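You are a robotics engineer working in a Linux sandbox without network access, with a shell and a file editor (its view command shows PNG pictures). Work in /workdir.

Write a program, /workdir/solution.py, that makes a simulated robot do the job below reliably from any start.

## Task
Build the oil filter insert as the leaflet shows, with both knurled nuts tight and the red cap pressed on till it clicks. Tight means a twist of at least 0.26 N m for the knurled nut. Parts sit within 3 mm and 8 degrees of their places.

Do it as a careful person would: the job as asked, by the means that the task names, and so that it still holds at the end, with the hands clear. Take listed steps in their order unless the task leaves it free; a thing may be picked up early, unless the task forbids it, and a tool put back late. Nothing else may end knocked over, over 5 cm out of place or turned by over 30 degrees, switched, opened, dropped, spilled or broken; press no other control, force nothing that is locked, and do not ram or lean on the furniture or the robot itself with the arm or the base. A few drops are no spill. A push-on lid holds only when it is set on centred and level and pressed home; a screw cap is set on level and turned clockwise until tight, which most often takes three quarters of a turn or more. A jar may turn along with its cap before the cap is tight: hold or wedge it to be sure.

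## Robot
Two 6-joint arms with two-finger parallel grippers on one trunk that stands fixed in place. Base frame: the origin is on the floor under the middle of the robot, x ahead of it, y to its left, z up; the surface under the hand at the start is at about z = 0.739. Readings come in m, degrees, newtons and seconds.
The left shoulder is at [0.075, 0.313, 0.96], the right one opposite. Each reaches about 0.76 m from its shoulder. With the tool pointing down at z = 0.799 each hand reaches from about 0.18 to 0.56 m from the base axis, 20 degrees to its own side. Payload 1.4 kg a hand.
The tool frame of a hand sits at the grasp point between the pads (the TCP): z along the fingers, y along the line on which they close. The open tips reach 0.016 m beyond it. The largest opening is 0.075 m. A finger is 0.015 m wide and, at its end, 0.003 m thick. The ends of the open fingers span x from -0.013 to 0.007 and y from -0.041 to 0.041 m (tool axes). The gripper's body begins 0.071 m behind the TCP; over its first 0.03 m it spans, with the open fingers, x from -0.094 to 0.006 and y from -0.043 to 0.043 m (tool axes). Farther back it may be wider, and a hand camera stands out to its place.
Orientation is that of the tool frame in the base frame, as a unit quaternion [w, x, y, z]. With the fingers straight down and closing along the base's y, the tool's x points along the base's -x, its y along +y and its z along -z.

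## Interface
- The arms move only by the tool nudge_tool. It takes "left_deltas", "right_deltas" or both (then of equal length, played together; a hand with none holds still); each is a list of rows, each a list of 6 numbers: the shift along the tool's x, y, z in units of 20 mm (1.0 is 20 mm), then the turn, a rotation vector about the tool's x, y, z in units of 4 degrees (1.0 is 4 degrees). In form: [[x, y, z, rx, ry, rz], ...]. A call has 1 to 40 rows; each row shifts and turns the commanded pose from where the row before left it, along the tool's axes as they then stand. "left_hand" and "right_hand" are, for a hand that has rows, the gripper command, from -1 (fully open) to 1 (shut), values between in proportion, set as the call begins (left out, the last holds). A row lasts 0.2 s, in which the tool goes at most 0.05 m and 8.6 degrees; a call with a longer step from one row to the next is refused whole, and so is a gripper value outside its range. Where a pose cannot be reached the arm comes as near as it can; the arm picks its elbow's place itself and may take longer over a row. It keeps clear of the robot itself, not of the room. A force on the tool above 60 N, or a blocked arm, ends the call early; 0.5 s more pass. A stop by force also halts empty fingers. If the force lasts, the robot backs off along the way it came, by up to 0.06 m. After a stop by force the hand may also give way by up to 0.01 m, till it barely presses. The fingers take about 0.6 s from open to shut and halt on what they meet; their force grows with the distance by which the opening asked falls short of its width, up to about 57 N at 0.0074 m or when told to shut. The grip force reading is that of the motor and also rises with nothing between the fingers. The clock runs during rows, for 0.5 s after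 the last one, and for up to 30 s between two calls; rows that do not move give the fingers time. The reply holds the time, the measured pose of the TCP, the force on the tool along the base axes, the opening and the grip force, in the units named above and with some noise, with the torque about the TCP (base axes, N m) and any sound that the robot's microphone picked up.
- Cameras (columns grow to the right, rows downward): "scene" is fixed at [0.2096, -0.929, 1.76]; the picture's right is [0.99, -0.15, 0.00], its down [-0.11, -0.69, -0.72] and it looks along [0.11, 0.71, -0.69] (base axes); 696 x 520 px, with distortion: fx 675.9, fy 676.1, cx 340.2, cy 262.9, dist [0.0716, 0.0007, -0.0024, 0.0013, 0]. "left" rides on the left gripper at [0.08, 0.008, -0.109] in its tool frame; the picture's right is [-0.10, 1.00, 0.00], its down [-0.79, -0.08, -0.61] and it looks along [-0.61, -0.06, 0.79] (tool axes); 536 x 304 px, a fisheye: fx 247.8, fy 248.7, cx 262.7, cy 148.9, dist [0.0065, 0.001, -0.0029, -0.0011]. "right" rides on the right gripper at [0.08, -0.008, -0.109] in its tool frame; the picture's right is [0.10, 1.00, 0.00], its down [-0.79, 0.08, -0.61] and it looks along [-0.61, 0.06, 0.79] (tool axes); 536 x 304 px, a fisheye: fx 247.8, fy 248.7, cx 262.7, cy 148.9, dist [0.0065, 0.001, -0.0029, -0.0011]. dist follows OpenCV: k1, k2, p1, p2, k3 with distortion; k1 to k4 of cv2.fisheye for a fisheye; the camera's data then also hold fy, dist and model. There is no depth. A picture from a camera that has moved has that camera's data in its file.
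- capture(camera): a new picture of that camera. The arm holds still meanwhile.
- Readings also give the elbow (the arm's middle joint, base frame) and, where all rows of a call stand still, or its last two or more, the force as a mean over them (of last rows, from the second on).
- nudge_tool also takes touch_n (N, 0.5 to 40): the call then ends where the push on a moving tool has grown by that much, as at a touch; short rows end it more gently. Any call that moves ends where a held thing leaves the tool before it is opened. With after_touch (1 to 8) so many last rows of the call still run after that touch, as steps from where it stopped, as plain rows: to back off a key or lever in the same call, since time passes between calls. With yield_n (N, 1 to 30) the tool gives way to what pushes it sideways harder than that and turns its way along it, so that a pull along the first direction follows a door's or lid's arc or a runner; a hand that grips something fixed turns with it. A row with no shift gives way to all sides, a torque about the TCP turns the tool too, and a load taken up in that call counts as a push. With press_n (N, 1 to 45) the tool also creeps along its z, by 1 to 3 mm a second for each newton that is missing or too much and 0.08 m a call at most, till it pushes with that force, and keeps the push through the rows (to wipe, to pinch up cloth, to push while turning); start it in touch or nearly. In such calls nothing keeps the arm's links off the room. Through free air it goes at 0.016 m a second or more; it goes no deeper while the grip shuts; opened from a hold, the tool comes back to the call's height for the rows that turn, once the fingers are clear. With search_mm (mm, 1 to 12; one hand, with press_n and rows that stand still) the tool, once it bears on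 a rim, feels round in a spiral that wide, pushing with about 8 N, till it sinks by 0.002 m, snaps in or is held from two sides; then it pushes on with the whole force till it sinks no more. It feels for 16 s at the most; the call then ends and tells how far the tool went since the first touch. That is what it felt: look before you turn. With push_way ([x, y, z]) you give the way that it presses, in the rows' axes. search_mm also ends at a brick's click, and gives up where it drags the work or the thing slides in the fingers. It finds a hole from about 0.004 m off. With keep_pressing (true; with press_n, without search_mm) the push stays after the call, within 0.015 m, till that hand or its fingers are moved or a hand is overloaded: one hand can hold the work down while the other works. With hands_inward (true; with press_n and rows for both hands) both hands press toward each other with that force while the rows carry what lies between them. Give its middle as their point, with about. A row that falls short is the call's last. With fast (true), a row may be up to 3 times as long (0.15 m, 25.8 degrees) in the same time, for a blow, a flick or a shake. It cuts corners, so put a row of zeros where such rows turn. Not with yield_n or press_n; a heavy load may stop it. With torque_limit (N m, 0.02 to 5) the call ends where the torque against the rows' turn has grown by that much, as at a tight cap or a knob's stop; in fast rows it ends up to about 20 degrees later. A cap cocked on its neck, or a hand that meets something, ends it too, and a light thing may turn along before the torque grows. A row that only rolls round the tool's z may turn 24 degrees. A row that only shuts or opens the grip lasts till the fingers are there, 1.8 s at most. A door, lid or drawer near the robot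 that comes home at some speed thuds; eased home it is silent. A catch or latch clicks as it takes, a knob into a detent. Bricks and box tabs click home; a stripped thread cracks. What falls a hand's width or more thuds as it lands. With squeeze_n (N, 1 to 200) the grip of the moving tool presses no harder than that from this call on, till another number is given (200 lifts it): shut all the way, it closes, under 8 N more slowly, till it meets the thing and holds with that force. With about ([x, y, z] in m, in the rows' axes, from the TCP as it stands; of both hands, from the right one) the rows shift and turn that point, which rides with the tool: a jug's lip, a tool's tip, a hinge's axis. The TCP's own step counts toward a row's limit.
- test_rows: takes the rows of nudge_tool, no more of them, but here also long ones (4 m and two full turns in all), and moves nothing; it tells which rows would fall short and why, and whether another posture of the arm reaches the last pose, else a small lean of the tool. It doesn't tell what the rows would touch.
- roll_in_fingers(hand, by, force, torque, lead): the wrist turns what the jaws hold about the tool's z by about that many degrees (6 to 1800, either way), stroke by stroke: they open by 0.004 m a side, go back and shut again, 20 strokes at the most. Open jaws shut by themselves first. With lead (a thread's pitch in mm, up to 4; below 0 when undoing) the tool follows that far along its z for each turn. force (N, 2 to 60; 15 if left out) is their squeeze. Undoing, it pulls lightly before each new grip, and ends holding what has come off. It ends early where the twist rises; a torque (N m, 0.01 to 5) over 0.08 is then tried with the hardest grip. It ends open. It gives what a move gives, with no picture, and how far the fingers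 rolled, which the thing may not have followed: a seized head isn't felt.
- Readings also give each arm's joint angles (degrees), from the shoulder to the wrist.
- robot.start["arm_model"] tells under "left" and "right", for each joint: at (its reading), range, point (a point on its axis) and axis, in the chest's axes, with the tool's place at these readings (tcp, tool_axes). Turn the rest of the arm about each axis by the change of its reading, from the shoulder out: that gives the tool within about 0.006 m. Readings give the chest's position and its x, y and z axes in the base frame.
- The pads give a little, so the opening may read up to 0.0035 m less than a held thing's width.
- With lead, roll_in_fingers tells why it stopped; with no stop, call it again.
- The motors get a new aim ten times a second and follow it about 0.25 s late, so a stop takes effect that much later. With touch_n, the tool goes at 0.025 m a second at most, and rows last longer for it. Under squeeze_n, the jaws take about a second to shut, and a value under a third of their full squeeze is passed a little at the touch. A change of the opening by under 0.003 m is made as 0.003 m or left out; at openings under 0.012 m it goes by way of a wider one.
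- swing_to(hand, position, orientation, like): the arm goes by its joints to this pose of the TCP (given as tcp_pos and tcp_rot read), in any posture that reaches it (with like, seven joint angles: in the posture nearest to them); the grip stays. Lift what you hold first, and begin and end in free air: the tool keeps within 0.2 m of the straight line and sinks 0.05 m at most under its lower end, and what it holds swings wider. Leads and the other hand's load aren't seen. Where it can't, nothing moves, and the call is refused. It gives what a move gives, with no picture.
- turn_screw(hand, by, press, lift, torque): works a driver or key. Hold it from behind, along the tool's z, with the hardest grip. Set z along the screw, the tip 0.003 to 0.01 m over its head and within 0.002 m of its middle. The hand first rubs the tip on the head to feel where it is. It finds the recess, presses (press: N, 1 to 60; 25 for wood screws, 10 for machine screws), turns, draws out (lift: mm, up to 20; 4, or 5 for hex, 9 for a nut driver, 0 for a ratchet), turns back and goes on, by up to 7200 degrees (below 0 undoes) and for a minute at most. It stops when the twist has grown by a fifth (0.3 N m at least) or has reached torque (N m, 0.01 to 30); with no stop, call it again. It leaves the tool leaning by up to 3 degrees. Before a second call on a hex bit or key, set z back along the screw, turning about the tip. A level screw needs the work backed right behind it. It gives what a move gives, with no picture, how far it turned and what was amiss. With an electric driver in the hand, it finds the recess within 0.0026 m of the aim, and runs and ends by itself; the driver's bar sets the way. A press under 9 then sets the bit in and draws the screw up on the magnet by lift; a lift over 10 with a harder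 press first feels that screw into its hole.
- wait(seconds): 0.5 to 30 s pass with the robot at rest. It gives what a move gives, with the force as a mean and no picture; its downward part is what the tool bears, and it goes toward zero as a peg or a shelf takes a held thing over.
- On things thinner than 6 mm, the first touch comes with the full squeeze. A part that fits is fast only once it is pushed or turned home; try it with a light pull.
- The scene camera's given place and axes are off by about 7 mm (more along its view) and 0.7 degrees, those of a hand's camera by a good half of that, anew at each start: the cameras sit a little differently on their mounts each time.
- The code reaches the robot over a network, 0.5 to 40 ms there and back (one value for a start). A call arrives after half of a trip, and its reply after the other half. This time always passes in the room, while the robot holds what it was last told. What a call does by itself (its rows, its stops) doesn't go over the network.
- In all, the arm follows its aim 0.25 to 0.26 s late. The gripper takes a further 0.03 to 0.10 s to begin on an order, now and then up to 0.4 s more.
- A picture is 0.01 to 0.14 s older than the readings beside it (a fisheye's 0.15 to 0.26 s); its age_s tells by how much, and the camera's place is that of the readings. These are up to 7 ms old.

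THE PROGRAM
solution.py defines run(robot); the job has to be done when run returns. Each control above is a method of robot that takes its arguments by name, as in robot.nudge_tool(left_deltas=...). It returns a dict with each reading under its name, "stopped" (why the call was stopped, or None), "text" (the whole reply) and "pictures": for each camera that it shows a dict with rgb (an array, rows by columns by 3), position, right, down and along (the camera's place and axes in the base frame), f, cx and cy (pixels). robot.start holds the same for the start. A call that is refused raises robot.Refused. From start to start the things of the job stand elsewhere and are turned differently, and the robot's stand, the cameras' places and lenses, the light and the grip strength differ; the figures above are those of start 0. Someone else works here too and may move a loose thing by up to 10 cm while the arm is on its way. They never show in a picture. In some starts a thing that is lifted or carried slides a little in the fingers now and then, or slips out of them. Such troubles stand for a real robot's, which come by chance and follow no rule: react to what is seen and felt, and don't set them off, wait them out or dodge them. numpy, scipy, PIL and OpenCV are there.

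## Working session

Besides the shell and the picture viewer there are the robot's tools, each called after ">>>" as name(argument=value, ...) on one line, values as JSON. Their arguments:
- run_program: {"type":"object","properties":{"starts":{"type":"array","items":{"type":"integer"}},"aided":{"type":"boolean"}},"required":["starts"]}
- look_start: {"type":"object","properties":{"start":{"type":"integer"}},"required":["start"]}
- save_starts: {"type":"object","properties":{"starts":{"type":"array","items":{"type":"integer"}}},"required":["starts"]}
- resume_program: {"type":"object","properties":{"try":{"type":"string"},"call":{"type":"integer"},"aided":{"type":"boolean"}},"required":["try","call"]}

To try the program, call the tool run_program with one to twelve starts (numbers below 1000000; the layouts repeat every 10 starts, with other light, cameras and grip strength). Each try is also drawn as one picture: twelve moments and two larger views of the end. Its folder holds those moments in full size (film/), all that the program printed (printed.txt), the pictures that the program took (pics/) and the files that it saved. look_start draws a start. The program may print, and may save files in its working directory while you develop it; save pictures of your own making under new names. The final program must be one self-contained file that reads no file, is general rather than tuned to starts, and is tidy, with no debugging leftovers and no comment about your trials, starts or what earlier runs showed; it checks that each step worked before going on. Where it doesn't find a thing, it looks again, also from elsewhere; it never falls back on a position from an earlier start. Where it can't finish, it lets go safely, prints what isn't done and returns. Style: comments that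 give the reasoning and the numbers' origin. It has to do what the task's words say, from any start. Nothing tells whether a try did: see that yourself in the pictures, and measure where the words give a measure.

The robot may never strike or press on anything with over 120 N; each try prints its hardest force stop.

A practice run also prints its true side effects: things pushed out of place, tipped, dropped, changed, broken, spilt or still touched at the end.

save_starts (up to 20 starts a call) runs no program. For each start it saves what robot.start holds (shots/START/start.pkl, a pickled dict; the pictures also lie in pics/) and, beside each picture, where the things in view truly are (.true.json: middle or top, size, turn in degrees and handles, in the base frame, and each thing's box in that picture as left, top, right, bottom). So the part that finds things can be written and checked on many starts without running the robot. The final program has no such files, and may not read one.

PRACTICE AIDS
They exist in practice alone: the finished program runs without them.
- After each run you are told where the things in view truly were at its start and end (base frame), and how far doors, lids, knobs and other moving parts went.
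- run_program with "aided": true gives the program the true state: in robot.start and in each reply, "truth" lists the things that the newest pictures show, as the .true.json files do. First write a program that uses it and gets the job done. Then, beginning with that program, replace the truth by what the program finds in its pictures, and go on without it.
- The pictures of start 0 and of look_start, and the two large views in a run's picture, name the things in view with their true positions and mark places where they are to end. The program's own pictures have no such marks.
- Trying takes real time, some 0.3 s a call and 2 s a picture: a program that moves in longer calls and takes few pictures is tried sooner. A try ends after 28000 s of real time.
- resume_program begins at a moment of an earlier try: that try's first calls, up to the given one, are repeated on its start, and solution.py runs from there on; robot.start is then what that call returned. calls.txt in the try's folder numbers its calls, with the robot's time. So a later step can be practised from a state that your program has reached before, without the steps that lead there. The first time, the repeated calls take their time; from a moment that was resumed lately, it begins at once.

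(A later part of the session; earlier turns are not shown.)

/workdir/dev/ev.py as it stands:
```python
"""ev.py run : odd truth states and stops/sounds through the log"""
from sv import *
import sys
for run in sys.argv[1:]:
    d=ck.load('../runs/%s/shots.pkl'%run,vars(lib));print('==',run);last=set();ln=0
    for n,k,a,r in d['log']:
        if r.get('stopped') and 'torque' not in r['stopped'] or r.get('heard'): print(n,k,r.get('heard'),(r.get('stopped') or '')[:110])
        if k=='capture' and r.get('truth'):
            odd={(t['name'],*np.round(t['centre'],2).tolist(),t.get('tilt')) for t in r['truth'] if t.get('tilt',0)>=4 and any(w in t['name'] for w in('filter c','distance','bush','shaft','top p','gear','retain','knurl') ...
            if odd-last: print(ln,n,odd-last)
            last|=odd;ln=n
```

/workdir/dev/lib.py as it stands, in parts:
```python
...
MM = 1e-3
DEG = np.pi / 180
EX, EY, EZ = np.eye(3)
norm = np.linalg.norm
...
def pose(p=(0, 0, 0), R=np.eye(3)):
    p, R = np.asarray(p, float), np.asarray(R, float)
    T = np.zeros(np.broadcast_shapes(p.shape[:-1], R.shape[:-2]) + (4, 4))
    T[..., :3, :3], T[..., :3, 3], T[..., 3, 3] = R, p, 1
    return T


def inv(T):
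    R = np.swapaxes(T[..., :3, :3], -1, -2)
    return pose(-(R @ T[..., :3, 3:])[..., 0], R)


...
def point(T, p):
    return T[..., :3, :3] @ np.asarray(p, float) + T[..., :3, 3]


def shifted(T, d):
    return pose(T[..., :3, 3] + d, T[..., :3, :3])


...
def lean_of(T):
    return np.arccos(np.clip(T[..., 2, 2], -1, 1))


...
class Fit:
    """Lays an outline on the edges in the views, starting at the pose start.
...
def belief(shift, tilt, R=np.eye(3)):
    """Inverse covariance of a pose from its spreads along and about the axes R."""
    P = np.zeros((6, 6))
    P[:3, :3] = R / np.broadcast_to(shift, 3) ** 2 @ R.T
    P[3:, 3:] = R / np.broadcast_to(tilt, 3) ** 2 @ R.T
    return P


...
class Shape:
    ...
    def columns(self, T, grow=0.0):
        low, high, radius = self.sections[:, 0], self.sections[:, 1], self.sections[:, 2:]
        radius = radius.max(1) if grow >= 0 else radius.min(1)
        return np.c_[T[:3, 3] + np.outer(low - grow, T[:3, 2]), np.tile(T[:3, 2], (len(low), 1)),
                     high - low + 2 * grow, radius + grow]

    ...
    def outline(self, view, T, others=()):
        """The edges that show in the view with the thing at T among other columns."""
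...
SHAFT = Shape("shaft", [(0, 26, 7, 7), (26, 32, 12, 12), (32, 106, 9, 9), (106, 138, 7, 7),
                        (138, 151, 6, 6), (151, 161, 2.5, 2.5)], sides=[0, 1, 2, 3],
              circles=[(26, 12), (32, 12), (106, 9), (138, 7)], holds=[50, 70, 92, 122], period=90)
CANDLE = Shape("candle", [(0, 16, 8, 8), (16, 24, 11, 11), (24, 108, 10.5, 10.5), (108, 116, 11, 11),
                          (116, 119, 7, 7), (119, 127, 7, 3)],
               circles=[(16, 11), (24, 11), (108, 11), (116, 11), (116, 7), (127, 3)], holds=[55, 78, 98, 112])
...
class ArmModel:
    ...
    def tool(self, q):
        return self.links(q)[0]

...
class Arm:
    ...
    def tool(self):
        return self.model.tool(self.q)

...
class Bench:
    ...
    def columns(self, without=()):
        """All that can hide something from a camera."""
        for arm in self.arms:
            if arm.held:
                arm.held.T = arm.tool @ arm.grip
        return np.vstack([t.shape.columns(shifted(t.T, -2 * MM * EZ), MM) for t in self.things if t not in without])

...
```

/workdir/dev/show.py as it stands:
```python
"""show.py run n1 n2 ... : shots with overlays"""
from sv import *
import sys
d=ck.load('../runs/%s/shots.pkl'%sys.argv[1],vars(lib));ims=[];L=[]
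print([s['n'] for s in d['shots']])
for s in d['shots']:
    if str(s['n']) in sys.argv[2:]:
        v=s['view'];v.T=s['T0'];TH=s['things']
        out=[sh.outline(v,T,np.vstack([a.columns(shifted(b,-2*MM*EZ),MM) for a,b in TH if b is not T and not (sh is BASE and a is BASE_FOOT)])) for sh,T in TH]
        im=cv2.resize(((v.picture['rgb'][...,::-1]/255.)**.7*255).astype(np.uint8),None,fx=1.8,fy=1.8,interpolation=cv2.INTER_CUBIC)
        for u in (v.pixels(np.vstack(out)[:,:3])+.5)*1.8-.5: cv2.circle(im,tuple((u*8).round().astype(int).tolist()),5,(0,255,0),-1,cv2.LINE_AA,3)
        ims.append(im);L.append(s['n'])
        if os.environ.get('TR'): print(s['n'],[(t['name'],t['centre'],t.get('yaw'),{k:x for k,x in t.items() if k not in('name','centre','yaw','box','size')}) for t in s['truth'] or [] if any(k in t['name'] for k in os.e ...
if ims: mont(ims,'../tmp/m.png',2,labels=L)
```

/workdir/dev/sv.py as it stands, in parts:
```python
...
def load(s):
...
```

View /workdir/start0/pics/000_scene.png

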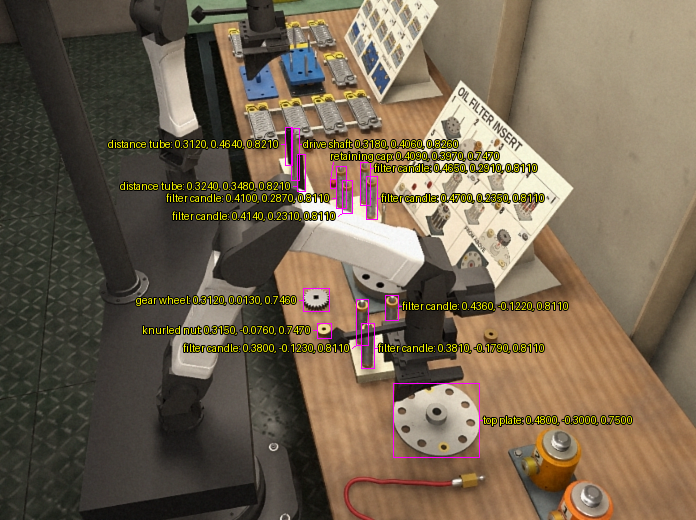

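```bash
cd /workdir && ls runs/022_start10 | head -40; ls runs/022_start10/film; cat runs/022_start10/log.txt; cat dev/sv.py dev/rec.py dev/ck.py dev/mont.py
```

```text
calls.txt
ck105.pkl
ck133.pkl
ck162.pkl
ck190.pkl
ck222.pkl
ck249.pkl
ck278.pkl
ck306.pkl
ck355.pkl
ck383.pkl
ck414.pkl
ck447.pkl
ck503.pkl
ck537.pkl
ck569.pkl
ck757.pkl
ck785.pkl
ck866.pkl
ck943.pkl
ck974.pkl
film
film.png
log.txt
pics
printed.txt
shots.pkl
solution.py
00_0s.png
01_57s.png
02_114s.png
03_198s.png
04_348s.png
05_538s.png
06_825s.png
07_1021s.png
08_1265s.png
09_1565s.png
10_1929s.png
11_2331s.png
105 bush l 15/36 seen 0.5,-0.3,0.5 67 at -0.9,0.6,0.0 grip -1.6,-0.5,0.7 65 regrip 0.1,-0.1,-0.2 65 True hover -0.4,0.0,17.4 home 0.9,-0.6,0.2 pressed -0.4,0.2,-0.0 sprang -0.2,-0.3,0.2
133 shaft l 25/93 seen 0.4,0.2,0.1 73 at -0.0,0.6,-0.5 grip -0.3,-0.2,-0.4 75 regrip -0.1,0.1,0.1 66 True hover -0.7,0.1,30.2 home -0.2,-0.6,0.2 pressed -1.6,1.6,-0.5 sprang 0.5,-1.9,-0.7
162 candl l 30/56 seen 0.1,-1.9,1.2 83 at 0.4,-0.2,0.5 grip 0.3,0.2,-0.3 71 regrip 0.6,0.0,-0.2 77 True hover -0.3,1.2,19.8 home 0.2,0.4,0.2 pressed -1.2,1.6,-0.4 sprang -0.1,-1.3,0.8
190 candl l 30/99 seen -0.1,-1.2,1.3 75 at -0.7,-1.1,0.4 grip 0.3,-0.1,-0.2 67 regrip -0.4,-0.3,0.3 69 False INJ -2.7,-1.3,0.0 hover 0.1,-0.2,17.7 caught 2.3,-1.7,15.6 spun 2.5,1.5,10.4 home 2.9,-0.1,-0.2 pressed -1.3,-0.4,-0.8 sprang 0.4,-0.3,0.0
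222 candl l 15/100 seen -0.4,-0.5,1.0 83 at -0.2,-0.1,-1.5 grip -0.0,-0.4,-0.7 74 regrip -0.4,0.0,0.2 67 True hover 1.4,-0.3,21.8 home -0.2,-0.1,0.9 pressed -0.4,0.3,0.0 sprang 0.1,-0.0,-0.9
249 candl r 30/99 seen -0.0,0.4,0.5 90 at 0.7,-0.5,-1.2 grip -0.2,1.4,-0.5 85 regrip 0.2,-0.2,0.1 75 True INJ 2.8,1.1,0.0 hover -1.8,-0.3,16.7 home -1.7,-1.6,0.0 pressed -0.7,-1.3,-1.0 sprang 0.4,0.3,0.2
278 candl r 30/56 seen -0.0,1.1,0.7 75 at 0.3,0.2,0.1 grip -0.2,0.3,0.3 79 regrip 0.6,-0.1,-0.6 76 False hover -0.3,-0.1,18.0 home -1.0,0.4,0.4 pressed -1.9,-0.7,-0.4 sprang 0.0,0.0,0.3
306 candl l 30/56 seen 0.1,0.3,0.9 77 at 0.2,-0.5,0.4 grip 0.1,-0.5,-0.0 80 regrip 1.0,0.4,-1.6 60 False INJ 1.6,2.5,0.0 hover -0.1,0.6,16.9 caught 1.0,-0.4,16.4 spun 0.8,2.5,16.8 caught 3.6,1.6,16.6 spun 1.8,0.3,16.4 regrip -0.5,-0.3,0.9 65 False hover 0.2,-0.1,18.9 caught 0.7,0.6,14.3 spun -1.2,1.0,8.6 home -0.2,0.1,0.4 pressed -1.0,0.9,0.0 sprang 2.5,0.5,3.4
355 candl r 20/80 seen 0.3,1.2,0.3 86 at -0.0,-0.5,0.2 grip 0.4,0.3,-0.5 76 regrip -0.1,-0.0,-0.3 69 True hover 0.2,0.4,19.2 home -0.5,0.6,1.1 pressed -1.1,0.1,0.3 sprang 0.9,1.2,0.1
383 candl r 15/100 seen -0.4,0.9,0.5 85 at 1.0,-0.1,0.1 grip -0.2,0.7,-0.4 85 regrip -0.6,-0.1,0.4 74 True INJ 2.8,1.0,0.0 hover 1.4,1.4,18.6 caught 0.1,1.2,16.4 spun -3.1,-1.4,8.8 home -2.3,-0.8,-0.1 pressed 0.2,-0.6,-0.8 sprang -0.2,0.5,-2.4
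414 tube l 20/85 seen 1.2,-0.2,0.1 81 at -1.1,-1.5,-1.1 grip 0.1,0.0,-0.4 71 regrip 0.1,0.0,0.2 73 False hover -0.7,0.6,123.9 home 1.3,-0.5,-0.5 pressed 0.8,0.3,-0.8 sprang 0.2,0.3,0.0
447 tube l 35/84 seen 0.8,0.9,0.4 82 at 0.4,-0.9,-0.5 grip 0.4,-0.3,-1.0 79 regrip 0.1,-0.0,-0.0 78 False INJ -1.7,2.5,0.0 hover 0.8,1.0,124.4 caught 3.2,-2.8,84.9 spun 3.0,-2.8,80.7 caught 4.9,-3.5,67.5 spun 3.7,-3.2,64.5 caught 5.9,-3.6,48.7 spun 4.2,-3.3,41.1 caught 6.3,-4.0,8.4 spun 5.1,-4.0,6.1 caught 5.7,-5.1,2.5 spun 5.1,-4.2,-0.1 home 5.5,-4.7,0.7 pressed 3.4,-0.8,-0.4 sprang -3.4,2.9,-1.8
503 top p r 35/24 seen 0.3,0.6,-0.5 91 at 0.3,0.1,0.7 grip -0.2,0.4,-0.3 91 grip 0.0,-0.0,-0.0 90 regrip 0.0,-0.0,-0.1 87 False hover -0.9,-0.7,48.9 home 1.0,0.4,1.0 pressed -0.8,-0.5,-0.2 sprang 2.5,1.9,1.9
537 nut l 15/19 seen 0.5,-0.7,-0.2 67 at -1.2,0.7,-0.9 grip -1.3,-0.3,0.4 73 regrip -0.9,-0.2,1.0 80 False INJ -3.0,0.5,0.0 hover 0.0,-0.2,14.1 caught 0.5,-2.1,7.3 spun 3.5,-2.2,0.1 home 3.9,-2.0,0.2 pressed 0.9,-0.9,-0.1 sprang -1.5,0.8,-0.1
  stroke left 5 36 -96 0.05 0.05 0.07 0.07 0.04 0.02 0.01 0.08 0.02 0.01 0.05 0.02 0.07 0.02 0.06 0.05 -0.06
  turns 6.02 639 stopped in row 12 (left hand): the torque grew by the amount asked; the commanded pose is now the measured one None
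 0.3/0.08  0.5/0.25  1.8/0.33  3.1/0.30  5.0/0.31  6.5/0.24  8.2/0.21  9.8/0.26  10.9/0.32  12.2/0.31  13.3/0.37  -0.09
  turns 6.02 655 stopped in row 2 (left hand): the torque grew by the amount asked; the commanded pose is now the measured one None
 0.3/0.09  0.8/0.29  1.9/0.31  3.6/0.36  4.7/0.27  6.9/0.25  8.7/0.25  10.3/0.22  11.5/0.22  12.8/0.28  14.3/0.29  -0.05
  turns 6.02 671 stopped in row 2 (left hand): the torque grew by the amount asked; the commanded pose is now the measured one None
 0.3/0.10  0.8/0.19  1.8/0.37  3.0/0.36  4.7/0.31  6.4/0.30  8.3/0.24  9.7/0.27  11.5/0.21  12.6/0.20  14.3/0.26  -0.18
  turns 6.02 687 stopped in row 2 (left hand): the torque grew by the amount asked; the commanded pose is now the measured one None
 0.2/0.10  0.5/0.26  1.4/0.33  3.3/0.24  4.4/0.31  5.8/0.34  7.8/0.26  9.5/0.28  11.1/0.19  12.7/0.24  14.0/0.24  -0.04
  turns 6.02 703 stopped in row 2 (left hand): the torque grew by the amount asked; the commanded pose is now the measured one None
 0.2/0.14  0.6/0.31  1.4/0.42  2.9/0.47  4.2/0.40  5.8/0.36  7.6/0.34  9.3/0.31  11.0/0.32  12.7/0.22  14.3/0.19  -0.08
  turns 6.02 719 stopped in row 2 (left hand): the torque grew by the amount asked; the commanded pose is now the measured one None
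 0.4/0.16  0.6/0.34  1.4/0.47  2.9/0.47  4.4/0.44  6.2/0.42  7.8/0.39  9.3/0.38  11.6/0.33  13.1/0.26  14.7/0.31  0.03
  turns 6.02 735 stopped in row 2 (left hand): the torque grew by the amount asked; the commanded pose is now the measured one None
 0.4/0.15  0.8/0.32  1.3/0.41  2.4/0.46  4.0/0.49  5.8/0.42  7.5/0.44  8.7/0.38  10.8/0.36  12.2/0.31  14.4/0.24  -0.02
  turns 6.02 751 stopped in row 2 (left hand): the torque grew by the amount asked; the commanded pose is now the measured one None
 0.2/0.19  0.6/0.40  1.1/0.56 
757 nut r 30/18 seen -0.2,0.8,-0.7 75 at -0.4,0.9,1.1 grip -0.8,0.5,0.7 87 regrip -0.4,-0.1,0.6 92 False hover 0.4,-0.1,12.1 home 1.7,0.8,0.6 pressed 0.8,0.4,0.1 sprang -1.2,-0.7,1.0
  stroke right 30 96 -36 0.05 0.04 -0.03 0.07 0.09 0.02 0.07 0.07 0.09 0.02 0.00 0.00 0.00 0.09 0.00 0.04 0.00
  turns 6.02 855 stopped in row 12 (right hand): the torque grew by the amount asked; the commanded pose is now the measured one None
 0.3/0.15  1.3/0.24  2.7/0.25  4.2/0.33  5.4/0.34  6.5/0.37  7.9/0.43  9.2/0.66 
866 gear l 20/19 seen 0.6,-1.0,0.1 84 at 1.0,-1.0,-0.6 grip -0.2,-0.3,-0.2 83 regrip -0.1,-0.0,0.2 87 False hover -0.1,0.7,29.2 caught 0.6,-1.3,12.0 spun 0.3,-0.8,11.8 caught 0.7,-0.7,11.9 spun 0.1,-1.0,11.6 caught 0.5,-1.0,12.0 spun 0.2,-0.5,11.1 caught 0.7,-1.5,12.0 spun -0.2,0.1,10.2 regrip 0.0,-0.0,-0.0 86 False hover -0.1,0.4,27.4 caught 0.8,-1.1,11.9 spun 0.4,-0.8,11.8 caught 0.2,-0.5,12.2 spun 0.1,-0.7,11.3 caught 1.4,-1.0,11.8 spun 0.1,-0.1,10.8 caught 0.7,-0.8,11.5 spun -1.2,1.0,-1.0 home -0.0,-0.5,0.5 pressed -1.0,0.6,-0.4 sprang 0.1,-0.1,1.4
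943 cap l 20/19 seen 1.4,0.2,0.1 86 at 0.1,-0.7,-0.3 grip -0.0,-0.3,0.0 72 regrip -0.3,0.0,0.3 72 False hover 0.2,0.1,9.9 home 0.1,-0.5,0.4 click 15 snap [-1.3, 0.8, 12.5] [ -1.2   0.1 175.1] pressed -0.2,-0.8,-1.4 sprang -0.9,0.6,-0.5
import os;os.environ['OMP_NUM_THREADS']='1'
import lib,time,pickle
from lib import *
from mont import mont
np.set_printoptions(precision=2,suppress=True,linewidth=200)
SC=np.r_[[1e3]*3,[1/DEG]*3]
def load(s):
    d=pickle.load(open(f'/workdir/runs/009_start{s}/survey.pkl','rb'))
    V=[View(*v) for v in d['views']];M=[]
    for m in d['models']:
        a=ArmModel.__new__(ArmModel);a.__dict__=m;M.append(a)
    F=[np.array([.06,.3,.96]),np.array([.06,-.3,.96])];a,b=M[0].stand[:3,3],M[1].stand[:3,3]
    yaw=np.arctan2(*(a-b)[[1,0]])-np.pi/2;W=upright((a+b)/2,yaw)@pose(-(F[0]+F[1])/2)
    if os.path.exists('/workdir/tmp/W.pkl'): W=pickle.load(open('/workdir/tmp/W.pkl','rb'))[s];yaw=yaw_of(W)
    tr=[(t['name'],point(W,t['centre']),t.get('yaw',0)*DEG+yaw) for t in d['truth']]
    return V,M,W,tr,d
def draw(v,outline,s=3,box=None,col=(0,255,0),gam=1):
    uv=v.pixels(outline[:,:3]);c=uv.mean(0) if len(uv) else v.size/2
    w,h=box if box else (int(np.ptp(uv[:,0]))+24,int(np.ptp(uv[:,1]))+24)
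    A=np.array([[s,0,(w/2-c[0])*s],[0,s,(h/2-c[1])*s]])
    im=cv2.warpAffine(((v.picture['rgb'][...,::-1]/255.)**gam*255).astype(np.uint8),A,(int(w*s),int(h*s)),flags=cv2.INTER_CUBIC)
    for u in uv@A[:,:2].T+A[:,2]: cv2.circle(im,tuple((u*8).round().astype(int).tolist()),6,col,-1,cv2.LINE_AA,3)
    return im
def side(v,c,w,lo,hi,s=4,axis=EZ,gam=.7,marks=True):
    """picture laid on the upright plane through c facing the camera; s px per mm"""
    x=unit(np.cross(c-v.eye,axis));us=np.arange(-w,w,1/s)*MM;zs=np.arange(hi,lo,-1/s)*MM
    P=c+us[None,:,None]*x+zs[:,None,None]*axis
    im=cv2.remap(((v.picture['rgb'][...,::-1]/255.)**gam*255).astype(np.uint8),v.pixels(P).astype(np.float32),None,cv2.INTER_CUBIC)
    for z in range(int(np.ceil(lo/10))*10,int(hi),10):
        y=int((hi-z)*s);cv2.line(im,(0,y),(8,y),(0,255,255));cv2.putText(im,str(z),(9,y+4),0,.35,(0,255,255))
    e=v.eye-c-axis*(lo+hi)/2e3;cv2.putText(im,'d%d e%d'%(norm(e)*1e3,np.arcsin(e@axis/norm(e))/DEG),(40,12),0,.4,(255,255,0));return im
import ck
def bench(s,cls=None,path=None):
    cls=cls or Bench;b=cls.__new__(cls);b.__dict__=ck.load(path or f'/workdir/tmp/ck{s}.pkl',vars(lib));return b
import pickle,time,numpy as np
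class Rec:
    """proxy that counts and logs the calls"""
    def __init__(s,robot,n=0): s._r=robot;s.start=robot.start;s.Refused=robot.Refused;s.n=n;s.log=[]
    def __getattr__(s,k):
        if k.startswith('_'): raise AttributeError(k)
        f=getattr(s._r,k)
        def call(**a):
            r=f(**a);s.n+=1
            s.log.append((s.n,k,a,{x:y for x,y in r.items() if x!='pictures'}));return r
        return call
"""checkpoints: pickle the job without robot; classes and shapes by name"""
import pickle,io
def dump(obj,path,G):
    names={id(v):k for k,v in G.items() if (isinstance(v,type) and v.__module__==G['Thing'].__module__) or isinstance(v,G['Shape'])}
    class P(pickle.Pickler):
        def persistent_id(s,o):
            if id(o) in names: return names[id(o)]
            if type(o).__name__ in('Rec','Fake'): return '@robot'
        def reducer_override(s,o):
            if isinstance(o,G['View']): return (G['View'],(o.picture,o.T,o.blockers))
            return NotImplemented
    with open(path,'wb') as f: P(f,4).dump(obj)
def load(path,G,robot=None):
    class U(pickle.Unpickler):
        def persistent_load(s,k): return robot if k=='@robot' else G[k]
    return U(open(path,'rb')).load()
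import sys,cv2,numpy as np
def mont(ims,out,cols=3,s=1.0,labels=None):
    ims=[cv2.resize(i,None,fx=s,fy=s,interpolation=cv2.INTER_CUBIC) for i in ims]
    H=max(i.shape[0] for i in ims);W=max(i.shape[1] for i in ims)
    ims=[cv2.copyMakeBorder(i,0,H-i.shape[0],0,W-i.shape[1],0) for i in ims]
    if labels:
        for i,l in zip(ims,labels): cv2.putText(i,str(l),(3,16),0,0.5,(0,255,255),1)
    while len(ims)%cols: ims.append(np.zeros_like(ims[0]))
    cv2.imwrite(out,np.vstack([np.hstack(ims[i:i+cols]) for i in range(0,len(ims),cols)]))
if __name__=='__main__':
    out,cols,s=sys.argv[1],int(sys.argv[2]),float(sys.argv[3]);f=sys.argv[4:]
    mont([cv2.imread(x) for x in f],out,cols,s,[x.split('/')[-1][:-4] for x in f])
```

```bash
cd /workdir/dev && cat > t34.py <<'EOF'
from sv import *
import sys,collections
for s in [10,11,12,13,14,16,17,18]:
    d=ck.load('../runs/022_start%d/shots.pkl'%s,vars(lib));out=[]
    for sh in d['shots']:
        if sh['k'] is None: continue
        S,T=sh['things'][sh['k']]
        if S not in(CANDLE,SHAFT): continue
        tr=[t for t in sh['truth'] or [] if ('filter c' if S is CANDLE else 'drive shaft') in t['name']]
        if not tr: continue
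        t=max(tr,key=lambda t:t['centre'][2])
        if s==10 and not out: print(t)
        out.append('%s%s/%.1f'%('H' if norm(T[:2,3])<.07 else 'L',t.get('tilt',0),lean_of(T)/DEG))
    print(s,*out)
EOF
python3 t34.py
```

```text
{'name': 'drive shaft', 'centre': [0.316, 0.405, 0.861], 'size': [0.024, 0.024, 0.161], 'yaw': -84.0, 'tilt': 0, 'foot_top_z': [0.781, 0.942]}
10 L0/0.5 H0/0.3 L1/0.2 H1/0.6 L1/0.2 H0/0.2 L0/0.2 H0/0.1 L1/0.1 H0/0.2 L0/0.1 H1/0.3 L0/0.2 H2/0.7 H2/0.1 L0/0.3 H0/0.1 L0/0.2 H0/0.5
11 L1/1.5 L2/1.9 H1/1.3 L0/0.4 H1/0.7 L0/0.1 H1/1.1 L0/0.1 H1/0.8 L0/0.1 H0/1.0 L0/0.1 H1/0.5 L1/0.6 H2/0.4 L1/0.8 L1/0.7 H2/0.6 L1/0.1 H1/0.9
12 L1/1.1 L1/1.2 H1/1.1 L1/0.6 L1/1.3 H1/0.1 L1/0.7 H1/0.3 L1/0.5 H0/0.3 L1/0.5 H1/0.3 L0/0.2 H2/0.3 L1/0.6 H3/0.6 L1/0.9 H1/0.1 L1/0.4 H0/0.5
13 L1/0.9 H0/0.2 L0/0.1 H2/0.2 L0/0.5 H1/0.9 L0/0.1 H0/0.3 L0/0.2 H1/0.7 L0/0.5 H2/0.9 L0/0.4 H2/0.6 L1/0.6 H2/0.9 L1/0.6 H0/0.4
14 L0/0.2 H0/0.2 L0/0.4 H1/0.5 L0/0.1 H1/0.4 H0/0.4 L0/0.1 H1/0.9 L0/0.2 H0/0.6 L0/0.3 H2/0.7 L1/0.2 H1/0.3 L0/0.1 H0/0.4 L1/0.5 H0/0.3
16 L1/0.9 L1/0.8 H1/0.1 L0/0.2 H1/0.8 L0/0.1 H1/0.6 L0/0.1 L0/0.5 H1/0.6 L0/0.2 H1/0.8 L0/0.0 H1/0.9 L0/0.1 H3/0.8 L1/0.7 H2/0.8 L0/0.5 H1/0.8
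17 L1/0.7 L1/0.7 H1/0.8 L1/0.4 H2/0.5 L0/0.4 H1/0.9 L0/0.1 H1/0.8 L0/0.3 H2/1.2 L0/0.3 H2/0.6 L0/0.3 H2/1.0 L0/0.2 H3/0.8 L0/0.1 H1/0.9
18 L1/0.4 L1/0.6 H1/0.7 L1/0.5 H1/0.4 L0/0.5 H0/0.2 L0/0.2 H0/0.5 L1/0.7 H0/0.1 H1/0.1 L0/0.2 H0/0.4 L0/0.5 H1/0.2 L1/0.7 H1/0.5 L0/0.3 H0/0.7
```

```bash
cd /workdir/dev && cat > t35.py <<'EOF'
from sv import *
import sys,collections
R=[]
for s in [10,11,12,13,14,16,17,18]:
    d=ck.load('../runs/022_start%d/shots.pkl'%s,vars(lib));out=[]
    for sh in d['shots']:
        if sh['k'] is None: continue
        S,T=sh['things'][sh['k']]
        if S not in(CANDLE,) or norm(T[:2,3])>.07: continue
        tr=[t for t in sh['truth'] or [] if 'filter c' in t['name']]
        if not tr: continue
        t=max(tr,key=lambda t:t['centre'][2]);v=sh['view'];D=v.T@inv(sh['T0']);tool=D@sh['tool'];T=D@T;grip=inv(tool)@T
        cols=np.vstack([a.columns(shifted(b,-2*MM*EZ),MM) for i,(a,b) in enumerate(sh['things']) if i!=sh['k']])
        pivot=pose(point(inv(grip),[0,0,0]));ol=lambda v,T:S.outline(v,T@inv(pivot),cols)
        f=Fit([v],ol,T@pivot,belief([MM,.7*MM,MM],np.array([.7,2,.7])*DEG,tool[:3,:3]))
        y=tool[:3,1];x=np.cross(y,EZ);c=lambda T:np.array([T[:3,2]@x,T[:3,2]@y])/DEG
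        R.append((s,sh['n'],t.get('tilt',0),*c(T),*c(f.T),lean_of(f.T)/DEG,pivot[2,3]*1e3,180-lean_of(tool)/DEG,norm(f.spread[3:5])/DEG))
R=np.array(R);np.set_printoptions(precision=1)
print(R[np.argsort(-R[:,2])][:45]);print('rms',np.sqrt(((R[:,2]-R[:,7])**2).mean()),np.sqrt(((R[:,2]-norm(R[:,3:5],axis=1))**2).mean()))
EOF
python3 t35.py
```

```text
[[ 12.  330.    3.   -0.6   0.1  -0.3   0.1   0.4  57.3  33.    0.9]
 [ 16.  323.    3.   -0.7   0.2  -0.2   0.2   0.3  57.4  37.8   0.6]
 [ 17.  350.    3.   -0.8  -0.1   0.1  -0.    0.2  56.8  37.8   0.7]
 [ 10.  338.    2.    0.1  -0.2  -0.4  -0.1   0.4  55.5  32.4   0.9]
 [ 13.  177.    2.   -0.    0.3  -0.    0.2   0.2  56.1  31.9   0.7]
 [ 13.  352.    2.   -0.8  -0.   -0.    0.    0.   56.5  36.7   0.9]
 [ 11.  399.    2.   -0.6   0.1  -0.2   0.    0.2  60.2  41.1   0.8]
 [ 10.  321.    2.   -0.6   0.1   0.3  -0.2   0.4  56.4  32.2   0.9]
 [ 13.  319.    2.   -0.6   0.5   0.9   0.2   1.   56.3  31.5   0.8]
 [ 13.  291.    2.   -0.7   0.1  -0.1   0.4   0.7  56.5  31.8   0.7]
 [ 17.  294.    2.   -0.4   0.3  -0.4   0.3   0.6  56.1  31.6   0.7]
 [ 17.  178.    2.   -0.4   0.3   0.4   0.2   0.6  56.2  31.6   0.7]
 [ 14.  311.    2.   -0.6   0.1  -0.7  -0.1   0.9  56.6  32.4   0.7]
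 [ 17.  266.    2.   -1.1   0.2  -1.2   0.    1.2  98.4  41.8   0.3]
 [ 12.  303.    2.   -0.2   0.2   1.2   0.1   1.2  56.1  31.6   0.8]
 [ 11.  369.    2.    0.    0.    0.6   0.1   0.6  56.4  31.8   0.8]
 [ 17.  321.    2.   -0.9   0.3  -1.1   0.5   1.3  54.7  31.5   0.7]
 [ 16.  352.    2.   -0.8   0.1   0.7   0.1   0.8  55.7  42.1   0.7]
 [ 12.  210.    1.   -0.3   0.7  -0.5   0.5   0.5  97.3  51.2   0.3]
 [ 12.  271.    1.   -0.3  -0.1  -0.6  -0.1   0.6  98.9  45.9   0.3]
 [ 13.  259.    1.   -0.6   0.2  -0.6   0.2   0.8  99.2  20.4   0.2]
 [ 12.  181.    1.    0.1  -0.1   0.6   0.    0.6  78.1  40.7   0.4]
 [ 11.  428.    1.   -0.8   0.4  -0.7   0.5   0.8 116.7  30.3   0.2]
 [ 16.  267.    1.   -0.8   0.4  -0.7   0.1   0.9  99.9  35.6   0.2]
 [ 13.  204.    1.   -0.6   0.3  -1.1   0.3   1.3  78.4  15.7   0.2]
 [ 12.  362.    1.    0.2  -0.9   0.5  -0.9   0.5  55.9  34.5   0.8]
 [ 11.  340.    1.   -0.4   0.2   0.3   0.2   0.4  55.9  31.1   0.7]
 [ 11.  280.    1.   -0.8   0.2  -0.6   0.3   0.7  98.7  41.2   0.3]
 [ 11.  252.    1.   -1.    0.   -1.1  -0.1   1.2  98.1  46.1   0.3]
 [ 11.  223.    1.   -0.7   0.7  -0.8   0.6   0.8 115.3  51.6   0.3]
 [ 10.  176.    1.   -0.5  -0.6   0.7  -0.6   0.8  57.2  31.8   0.7]
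 [ 10.  292.    1.   -0.3  -0.1   0.9   0.    0.9  56.9  30.7   0.7]
 [ 17.  238.    1.   -0.9  -0.1  -1.3   0.4   1.4  98.   21.    0.2]
 [ 17.  383.    1.   -0.8   0.2  -1.3   0.4   1.3  98.5  35.8   0.3]
 [ 18.  176.    1.   -0.4  -0.2  -0.3   0.2   0.3  78.4  35.9   0.3]
 [ 18.  280.    1.    0.1  -0.3   0.1   0.    0.3  99.6  24.5   0.2]
 [ 17.  206.    1.   -0.8  -0.5  -1.   -0.6   1.  116.6  35.7   0.2]
 [ 16.  178.    1.   -0.8   0.2  -0.7   0.3   0.7  98.5  51.2   0.3]
 [ 16.  380.    1.   -0.7   0.2  -0.6   0.4   0.8  99.5  40.9   0.2]
 [ 14.  206.    1.   -0.1  -0.3   0.2  -0.1   0.7  78.4  29.6   0.3]
 [ 14.  340.    1.   -0.3  -0.1   0.2   0.    0.4  56.3  31.1   0.8]
 [ 16.  294.    1.   -0.9  -0.7   0.   -0.6   0.2  55.4  28.7   0.7]
 [ 14.  252.    1.   -0.9   0.5  -0.2   0.4   0.4  99.7  25.8   0.2]
 [ 14.  177.    1.   -0.5  -0.1   0.    0.1   0.2  54.9  31.2   0.8]
 [ 16.  207.    1.   -0.6  -0.5  -0.7  -0.4   0.7  98.3  46.4   0.2]]
rms 1.016755317458665 0.9260783307820577
```

```bash
cd /workdir/dev && cat > t36.py <<'EOF'
from sv import *
for s,ns in [(12,(330,303)),(17,(350,178)),(16,(323,))]:
    d=ck.load('../runs/022_start%d/shots.pkl'%s,vars(lib));SH=d['shots']
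    for i,sh in enumerate(SH):
        if sh['n'] in ns:
          for x in SH[i-1:i+2]:
            tr=[t for t in x['truth'] or [] if 'filter c' in t['name']];t=max(tr,key=lambda t:t['centre'][2])
            print(s,x['n'],t['centre'],t['yaw'],t.get('tilt'),t['foot_top_z'],None if x['k'] is None else point(x['things'][x['k']][1],[0,0,.0635])*1e3,[(u['centre'],u.get('tilt')) for u in tr if norm(np.array(u['centre'])-t['centre'])<.001 and u is not t])
EOF
python3 t36.py; grep -h "candl" ../runs/022_start12/log.txt | cut -c1-250; python3 show.py 022_start12 326 327 328 330 | cut -c1-100
```

```text
12 300 [0.449, 0.291, 0.829] -92.0 0 [0.766, 0.893] [-108.25  226.6    97.49] []
12 303 [0.528, 0.118, 0.852] -74.0 2 [0.788, 0.915] [-33.61  51.48 118.95] []
12 316 [0.527, 0.115, 0.82] -73.0 0 [0.757, 0.884] None []
12 327 [0.504, 0.288, 0.828] -92.0 1 [0.764, 0.891] [-52.97 222.7   95.33] []
12 330 [0.531, 0.022, 0.855] -118.0 3 [0.791, 0.919] [-32.99 -45.63 122.09] []
12 347 [0.527, 0.115, 0.82] -73.0 0 [0.757, 0.884] None []
17 175 [0.374, 0.301, 0.842] -90.0 1 [0.778, 0.905] [-125.99  223.14   99.55] []
17 178 [0.579, 0.119, 0.864] -127.0 2 [0.8, 0.928] [ 57.76  19.84 120.42] []
17 192 [0.578, 0.118, 0.831] -127.0 0 [0.767, 0.894] None []
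17 347 [0.561, -0.1, 0.839] -72.0 0 [0.776, 0.903] [  16.63 -195.78   96.65] []
17 350 [0.468, 0.105, 0.867] -49.0 3 [0.803, 0.931] [-53.75  18.47 124.27] []
17 368 [0.578, 0.118, 0.831] -127.0 0 [0.767, 0.894] None []
16 320 [0.468, 0.228, 0.835] -103.0 0 [0.772, 0.899] [-110.98  237.43   99.18] []
16 323 [0.537, -0.058, 0.859] -127.0 3 [0.795, 0.923] [-31.41 -47.37 121.83] []
16 336 [0.607, 0.035, 0.825] -117.0 0 [0.761, 0.888] None []
164 candl l 40/79 seen -1.3,0.8,0.2 83 at -1.0,0.3,-1.2 grip 0.6,-0.4,-0.2 74 grip 0.1,-0.1,0.0 73 regrip 0.2,-0.2,-0.0 72 True hover 0.2,0.3,19.5 home 0.1,0.8,0.2 pressed -1.6,2.2,-0.6 sprang 1.5,-0.4,2.5
195 candl r 50/99 seen 1.4,2.2,-0.4 84 at 0.2,0.5,-0.8 grip 0.0,-0.8,-1.4 85 regrip -0.0,0.5,-0.1 74 False INJ -2.7,-1.3,0.0 hover -0.7,-1.0,16.8 caught 2.2,1.2,12.1 spun 1.4,1.3,8.0 home 2.4,1.7,0.4 pressed -1.5,-0.4,-1.3 sprang -0.3,0.2,0.3
228 candl l 30/99 seen -0.1,-0.2,0.6 73 at -0.3,0.4,0.3 grip 0.3,-0.3,-0.4 75 regrip -0.0,-0.4,-0.2 73 False hover -0.0,-0.4,18.0 home -0.6,0.1,-0.3 pressed -1.4,0.8,-1.0 sprang 0.1,-0.4,-0.1
256 candl r 45/99 seen 0.2,1.4,0.0 76 at 1.0,0.2,0.1 grip -0.5,0.5,-0.2 83 regrip -0.1,-0.0,-0.0 79 False INJ 2.8,1.1,0.0 hover 0.8,-0.5,16.6 caught 4.8,1.8,16.0 spun -3.2,-1.4,7.8 home -1.9,-0.8,0.5 pressed -1.1,-1.2,-1.0 sprang 0.1,0.0,0.1
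288 candl l 30/56 seen -0.3,0.4,1.0 80 at 0.8,0.0,0.1 grip 0.9,-0.8,-0.6 77 regrip 0.9,0.1,-0.9 76 True hover -0.1,1.1,18.5 home -1.3,0.3,0.9 pressed -2.3,0.2,0.4 sprang 0.7,-0.3,0.4
316 candl l 30/56 seen -0.3,0.1,0.8 92 at 0.6,0.2,1.4 grip 1.2,-0.6,-1.2 83 regrip 0.3,0.0,-0.5 71 True INJ 1.6,2.5,0.0 hover -0.6,0.8,17.4 caught 4.7,-2.8,16.7 spun -3.0,0.2,9.7 home -2.4,-0.5,1.1 pressed -1.8,2.9,0.3 sprang 1.9,-1.1,1.6
347 candl r 35/56 seen 1.4,1.3,0.6 89 at 0.2,-0.2,-0.1 grip 0.2,0.8,-0.0 77 regrip 0.4,-0.1,-1.0 76 True hover -0.0,-1.1,19.7 home -0.1,-0.1,0.8 pressed -1.3,-1.8,0.3 sprang 1.0,0.7,1.2
376 candl l 20/100 seen -0.2,-0.5,0.6 85 at -0.5,-0.1,-0.2 grip 0.5,0.0,-0.7 79 regrip -0.3,-0.0,-0.4 67 False INJ 2.8,1.0,0.0 hover -1.6,0.5,16.0 home -1.6,-0.1,0.7 pressed 0.4,1.1,0.3 sprang 0.1,-0.2,-0.0
[108, 116, 119, 132, 135, 143, 146, 149, 164, 167, 175, 178, 181, 195, 199, 207, 210, 228, 232, 240,
```

View /workdir/tmp/m.png

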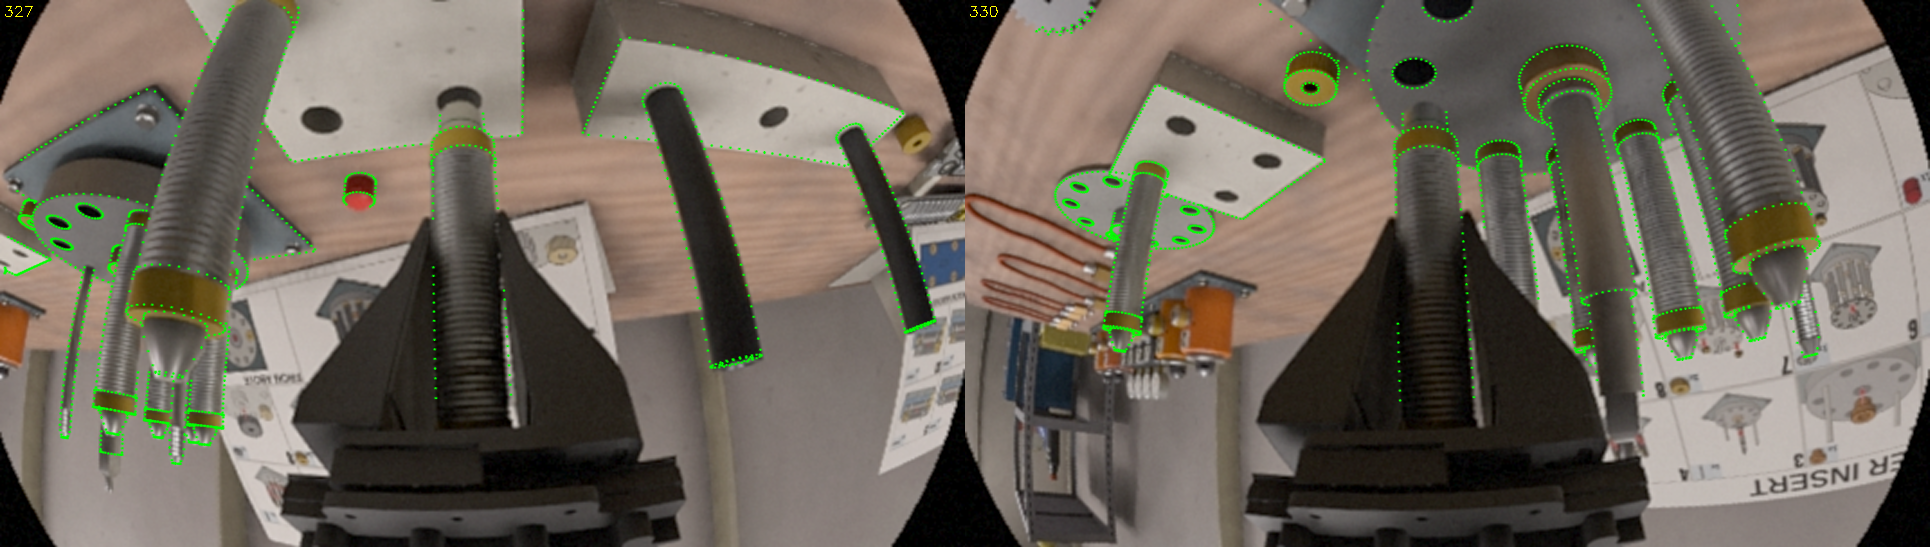

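```bash
cd /workdir/runs && for s in 10 11 12 13 14 15 16 17 18 19; do grep -v INJ 022_start$s/log.txt | grep -E "caught|TROUBLE" | sed -E "s/ seen.* (True|False) hover/ \1 hover/; s/^/$s: /" | cut -c1-260; done; echo; grep -h -A1 "TROUBLE" 030_*/log.txt | grep truth | cut -c1-200 | head -20; tail -n 12 022_start14/printed.txt | cut -c1-400
```

```text
10: 866 gear l 20/19 False hover -0.1,0.4,27.4 caught 0.8,-1.1,11.9 spun 0.4,-0.8,11.8 caught 0.2,-0.5,12.2 spun 0.1,-0.7,11.3 caught 1.4,-1.0,11.8 spun 0.1,-0.1,10.8 caught 0.7,-0.8,11.5 spun -1.2,1.0,-1.0 home -0.0,-0.5,0.5 pressed -1.0,0.6,-0.4 sprang 0.1,-
11: 105 bush l 35/35 seen -0.8,1.2,0.8 79 at -1.4,0.3,0.1 grip -0.1,-0.2,0.5 78 TROUBLE 117 the bush slipped out of the fingers
11: 925 gear l 40/17 False hover -0.6,-1.0,27.0 caught 0.4,-0.0,1.9 spun 4.4,-2.7,1.4 caught 4.3,-1.3,3.9 spun 3.8,-0.6,0.0 caught 4.2,-0.7,9.6 spun 3.5,-0.3,-0.7 caught 4.2,-0.4,2.5 spun 4.0,-0.3,2.3 caught 4.3,-0.8,12.1 TROUBLE 975 the gear slipped out of th
11: 1005 gear l 45/17 False hover 0.2,-0.0,27.5 home 1.2,-1.1,0.2 pressed 1.3,0.1,-3.2 sprang 0.0,-0.3,1.4
12: 825 cap l 35/18 False hover 0.8,0.5,14.6 caught 2.7,-0.9,7.9 spun -0.8,0.5,0.3 home 0.8,-0.5,0.5 click 42 None [-0.8, -1.0, 9.5] [ -1.1   0.5 176.1] pressed 53.4,-29.8,197.7 sprang 0.2,0.2,5.5
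13: 461 top p r 40/23 False hover 0.1,0.4,50.4 caught -0.8,0.2,3.1 spun -1.2,-0.3,2.2 caught -1.3,0.6,2.4 spun -1.7,0.1,1.4 caught -1.3,0.6,2.5 spun -2.3,-0.4,0.3 caught -1.2,0.4,2.4 spun -3.5,-1.1,-2.2 TROUBLE 609 the top plate does not go in
14: 499 top p r 25/25 False hover -0.7,-0.3,49.1 caught -0.9,0.7,14.3 spun -1.5,-0.2,9.3 home -0.1,1.0,0.8 pressed -1.9,0.6,0.0 sprang 0.0,0.0,0.0
15: 490 top p r 35/24 False hover -0.6,-0.4,47.4 caught -1.3,-0.6,9.7 spun -2.0,-0.0,9.2 caught -1.1,-0.4,9.0 spun -1.7,-0.6,8.8 caught -1.2,-0.5,9.2 spun -3.0,-0.3,7.7 caught -1.3,-0.0,9.1 spun -2.6,-1.3,6.0 TROUBLE 673 the top plate does not go in
16: 426 tube l 55/98 seen 0.8,0.1,0.1 81 at 0.1,0.2,-0.2 TROUBLE 435 the tube slipped out of the fingers
17: 335 candl r 35/56 True hover 1.4,-1.0,17.5 caught 4.7,2.7,16.1 spun -2.5,-1.3,10.8 home -0.9,-0.5,0.7 pressed -1.9,-1.8,0.0 sprang -0.4,-0.3,-0.3
17: 1098 gear l 35/18 seen -0.5,0.4,-1.2 93 at 0.7,-0.0,0.4 grip -0.7,-0.2,0.3 91 grip -0.0,-0.0,0.1 88 TROUBLE 1113 the gear slipped out of the fingers

  truth [([0.692, 0.179, 0.749], 0)]
  truth [([0.6, 0.193, 0.75], 0)]
```

```bash
cd /workdir/dev && python3 ev.py 022_start13 022_start14 022_start16 030_start20 030_start21 030_start22 030_start23 030_start24 030_start25 030_start26 030_start27 030_start29 | grep -E "==|\{|left the|thud" | cut -c1-150 | head -90
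```

```text
== 022_start13
215 nudge_tool thud, thud 
204 217 {('filter candle', 0.83, 0.52, 0.0, 90), ('filter candle', 0.51, 0.0, 0.76, 90)}
291 305 {('filter candle', 0.5, 0.16, 0.78, 90)}
== 022_start14
311 325 {('filter candle', 0.47, 0.28, 0.75, 90)}
== 022_start16
323 336 {('filter candle', 0.67, -0.14, 0.75, 90)}
435 nudge_tool None stopped in row 7 (left hand): the held thing left the tool; the commanded pose is now the measured one
== 030_start20
169 nudge_tool thud, thud, thud, thud 
166 171 {('bronze bush', 0.47, 0.05, 0.79, 34), ('drive shaft', 0.94, -0.59, 0.01, 92)}
239 244 {('filter candle', 0.48, -0.12, 0.75, 90)}
324 nudge_tool thud, thud, thud, thud 
321 326 {('filter candle', 0.36, 0.42, 0.01, 90)}
384 389 {('filter candle', 0.58, -0.12, 0.75, 90)}
453 458 {('filter candle', 0.55, -0.08, 0.75, 90), ('filter candle', 0.47, -0.12, 0.75, 90)}
541 546 {('filter candle', 0.42, 0.11, 0.79, 90)}
583 588 {('filter candle', 0.52, -0.05, 0.75, 90), ('filter candle', 0.59, -0.13, 0.75, 90), ('filter candle', 0.56, -0.09, 0.75, 90)}
657 nudge_tool thud 
654 659 {('filter candle', 0.37, 0.17, 0.75, 90), ('filter candle', 0.33, -0.04, 0.76, 99)}
== 030_start21
306 311 {('filter candle', 0.64, -0.1, 0.75, 97)}
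344 349 {('filter candle', 0.61, -0.05, 0.84, 15)}
367 378 {('filter candle', 0.61, 0.05, 0.83, 15)}
378 385 {('filter candle', 0.61, 0.05, 0.83, 14)}
393 396 {('filter candle', 0.63, -0.11, 0.75, 96), ('filter candle', 0.68, -0.12, 0.75, 92)}
437 442 {('filter candle', 0.69, 0.01, 0.74, 90), ('filter candle', 0.68, -0.12, 0.75, 91)}
680 685 {('filter candle', 0.54, -0.04, 0.83, 12)}
685 691 {('filter candle', 0.54, -0.04, 0.83, 11)}
714 nudge_tool thud 
705 716 {('filter candle', 0.68, -0.12, 0.74, 91), ('filter candle', 0.62, -0.24, 0.74, 90)}
751 756 {('filter candle', 0.6, -0.02, 0.78, 90), ('filter candle', 0.62, -0.11, 0.75, 96), ('filter candle', 0.64, -0.25, 0.74, 90), ('filter candle'
771 774 {('filter candle', 0.61, 0.07, 0.82, 9)}
774 784 {('filter candle', 0.6, -0.03, 0.78, 90)}
804 809 {('filter candle', 0.61, 0.07, 0.82, 7)}
819 824 {('filter candle', 0.61, 0.07, 0.82, 6)}
842 nudge_tool thud 
839 844 {('filter candle', 0.67, -0.17, 0.75, 81), ('filter candle', 0.67, -0.12, 0.75, 92)}
== 030_start22
164 nudge_tool thud, thud, thud, thud 
161 166 {('drive shaft', 0.95, -0.29, 0.0, 92)}
202 207 {('filter candle', 0.68, -0.0, 0.74, 90)}
295 300 {('filter candle', 0.68, 0.14, 0.74, 90), ('filter candle', 0.71, 0.0, 0.74, 90)}
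357 nudge_tool thud 
354 359 {('filter candle', 0.68, 0.03, 0.74, 90), ('filter candle', 0.68, -0.04, 0.74, 90)}
390 nudge_tool thud 
387 392 {('filter candle', 0.6, -0.23, 0.75, 95)}
515 520 {('filter candle', 0.59, 0.11, 0.78, 90)}
568 573 {('filter candle', 0.48, -0.06, 0.75, 92)}
606 611 {('filter candle', 0.52, 0.09, 0.83, 18)}
611 616 {('filter candle', 0.74, 0.18, 0.74, 90), ('filter candle', 0.76, 0.1, 0.74, 90), ('filter candle', 0.61, 0.24, 0.74, 90)}
659 664 {('filter candle', 0.42, 0.49, 0.74, 90)}
== 030_start23
170 nudge_tool thud, thud 
167 172 {('drive shaft', 0.86, -0.87, 0.0, 92)}
172 178 {('bronze bush', 0.46, 0.15, 0.78, 24)}
178 186 {('bronze bush', 0.46, 0.15, 0.77, 25)}
186 189 {('bronze bush', 0.45, 0.16, 0.77, 4)}
189 199 {('bronze bush', 0.46, 0.16, 0.77, 4)}
214 219 {('bronze bush', 0.46, 0.16, 0.77, 5)}
239 244 {('bronze bush', 0.45, 0.16, 0.77, 6)}
254 259 {('bronze bush', 0.45, 0.16, 0.77, 5)}
354 nudge_tool thud 
351 356 {('filter candle', 0.38, -0.06, 0.74, 90)}
456 nudge_tool thud, thud, thud 
453 458 {('filter candle', 0.6, 0.45, 0.74, 90), ('filter candle', 0.06, 0.75, 0.0, 90)}
541 546 {('filter candle', 0.62, 0.05, 0.74, 90)}
942 nudge_tool thud 
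933 944 {('filter candle', -0.12, 1.11, 0.0, 90)}
== 030_start24
576 581 {('filter candle', 0.61, 0.17, 0.75, 90)}
614 619 {('filter candle', 0.39, -0.13, 0.75, 90)}
854 859 {('filter candle', 0.45, -0.12, 0.77, 84)}
903 908 {('filter candle', 0.33, -0.04, 0.75, 90)}
945 950 {('filter candle', 0.42, -0.04, 0.83, 19)}
== 030_start25
159 nudge_tool thud 
158 164 {('drive shaft', 0.66, -0.09, 0.75, 92), ('bronze bush', 0.54, 0.02, 0.78, 26)}
175 186 {('filter candle', 0.6, 0.02, 0.83, 10)}
186 191 {('filter candle', 0.6, 0.03, 0.83, 9)}
196 201 {('filter candle', 0.6, 0.02, 0.83, 18)}
201 209 {('filter candle', 0.61, 0.02, 0.83, 18)}
253 nudge_tool thud 
250 255 {('filter candle', 0.56, -0.17, 0.75, 90)}
273 287 {('drive shaft', 0.65, -0.1, 0.75, 92), ('filter candle', 0.66, 0.01, 0.75, 90)}
340 345 {('filter candle', 0.58, -0.03, 0.83, 8)}
345 350 {('filter candle', 0.56, -0.04, 0.83, 9)}
350 355 {('filter candle', 0.6, -0.01, 0.84, 16)}
509 514 {('filter candle', 0.6, -0.01, 0.84, 17)}
```

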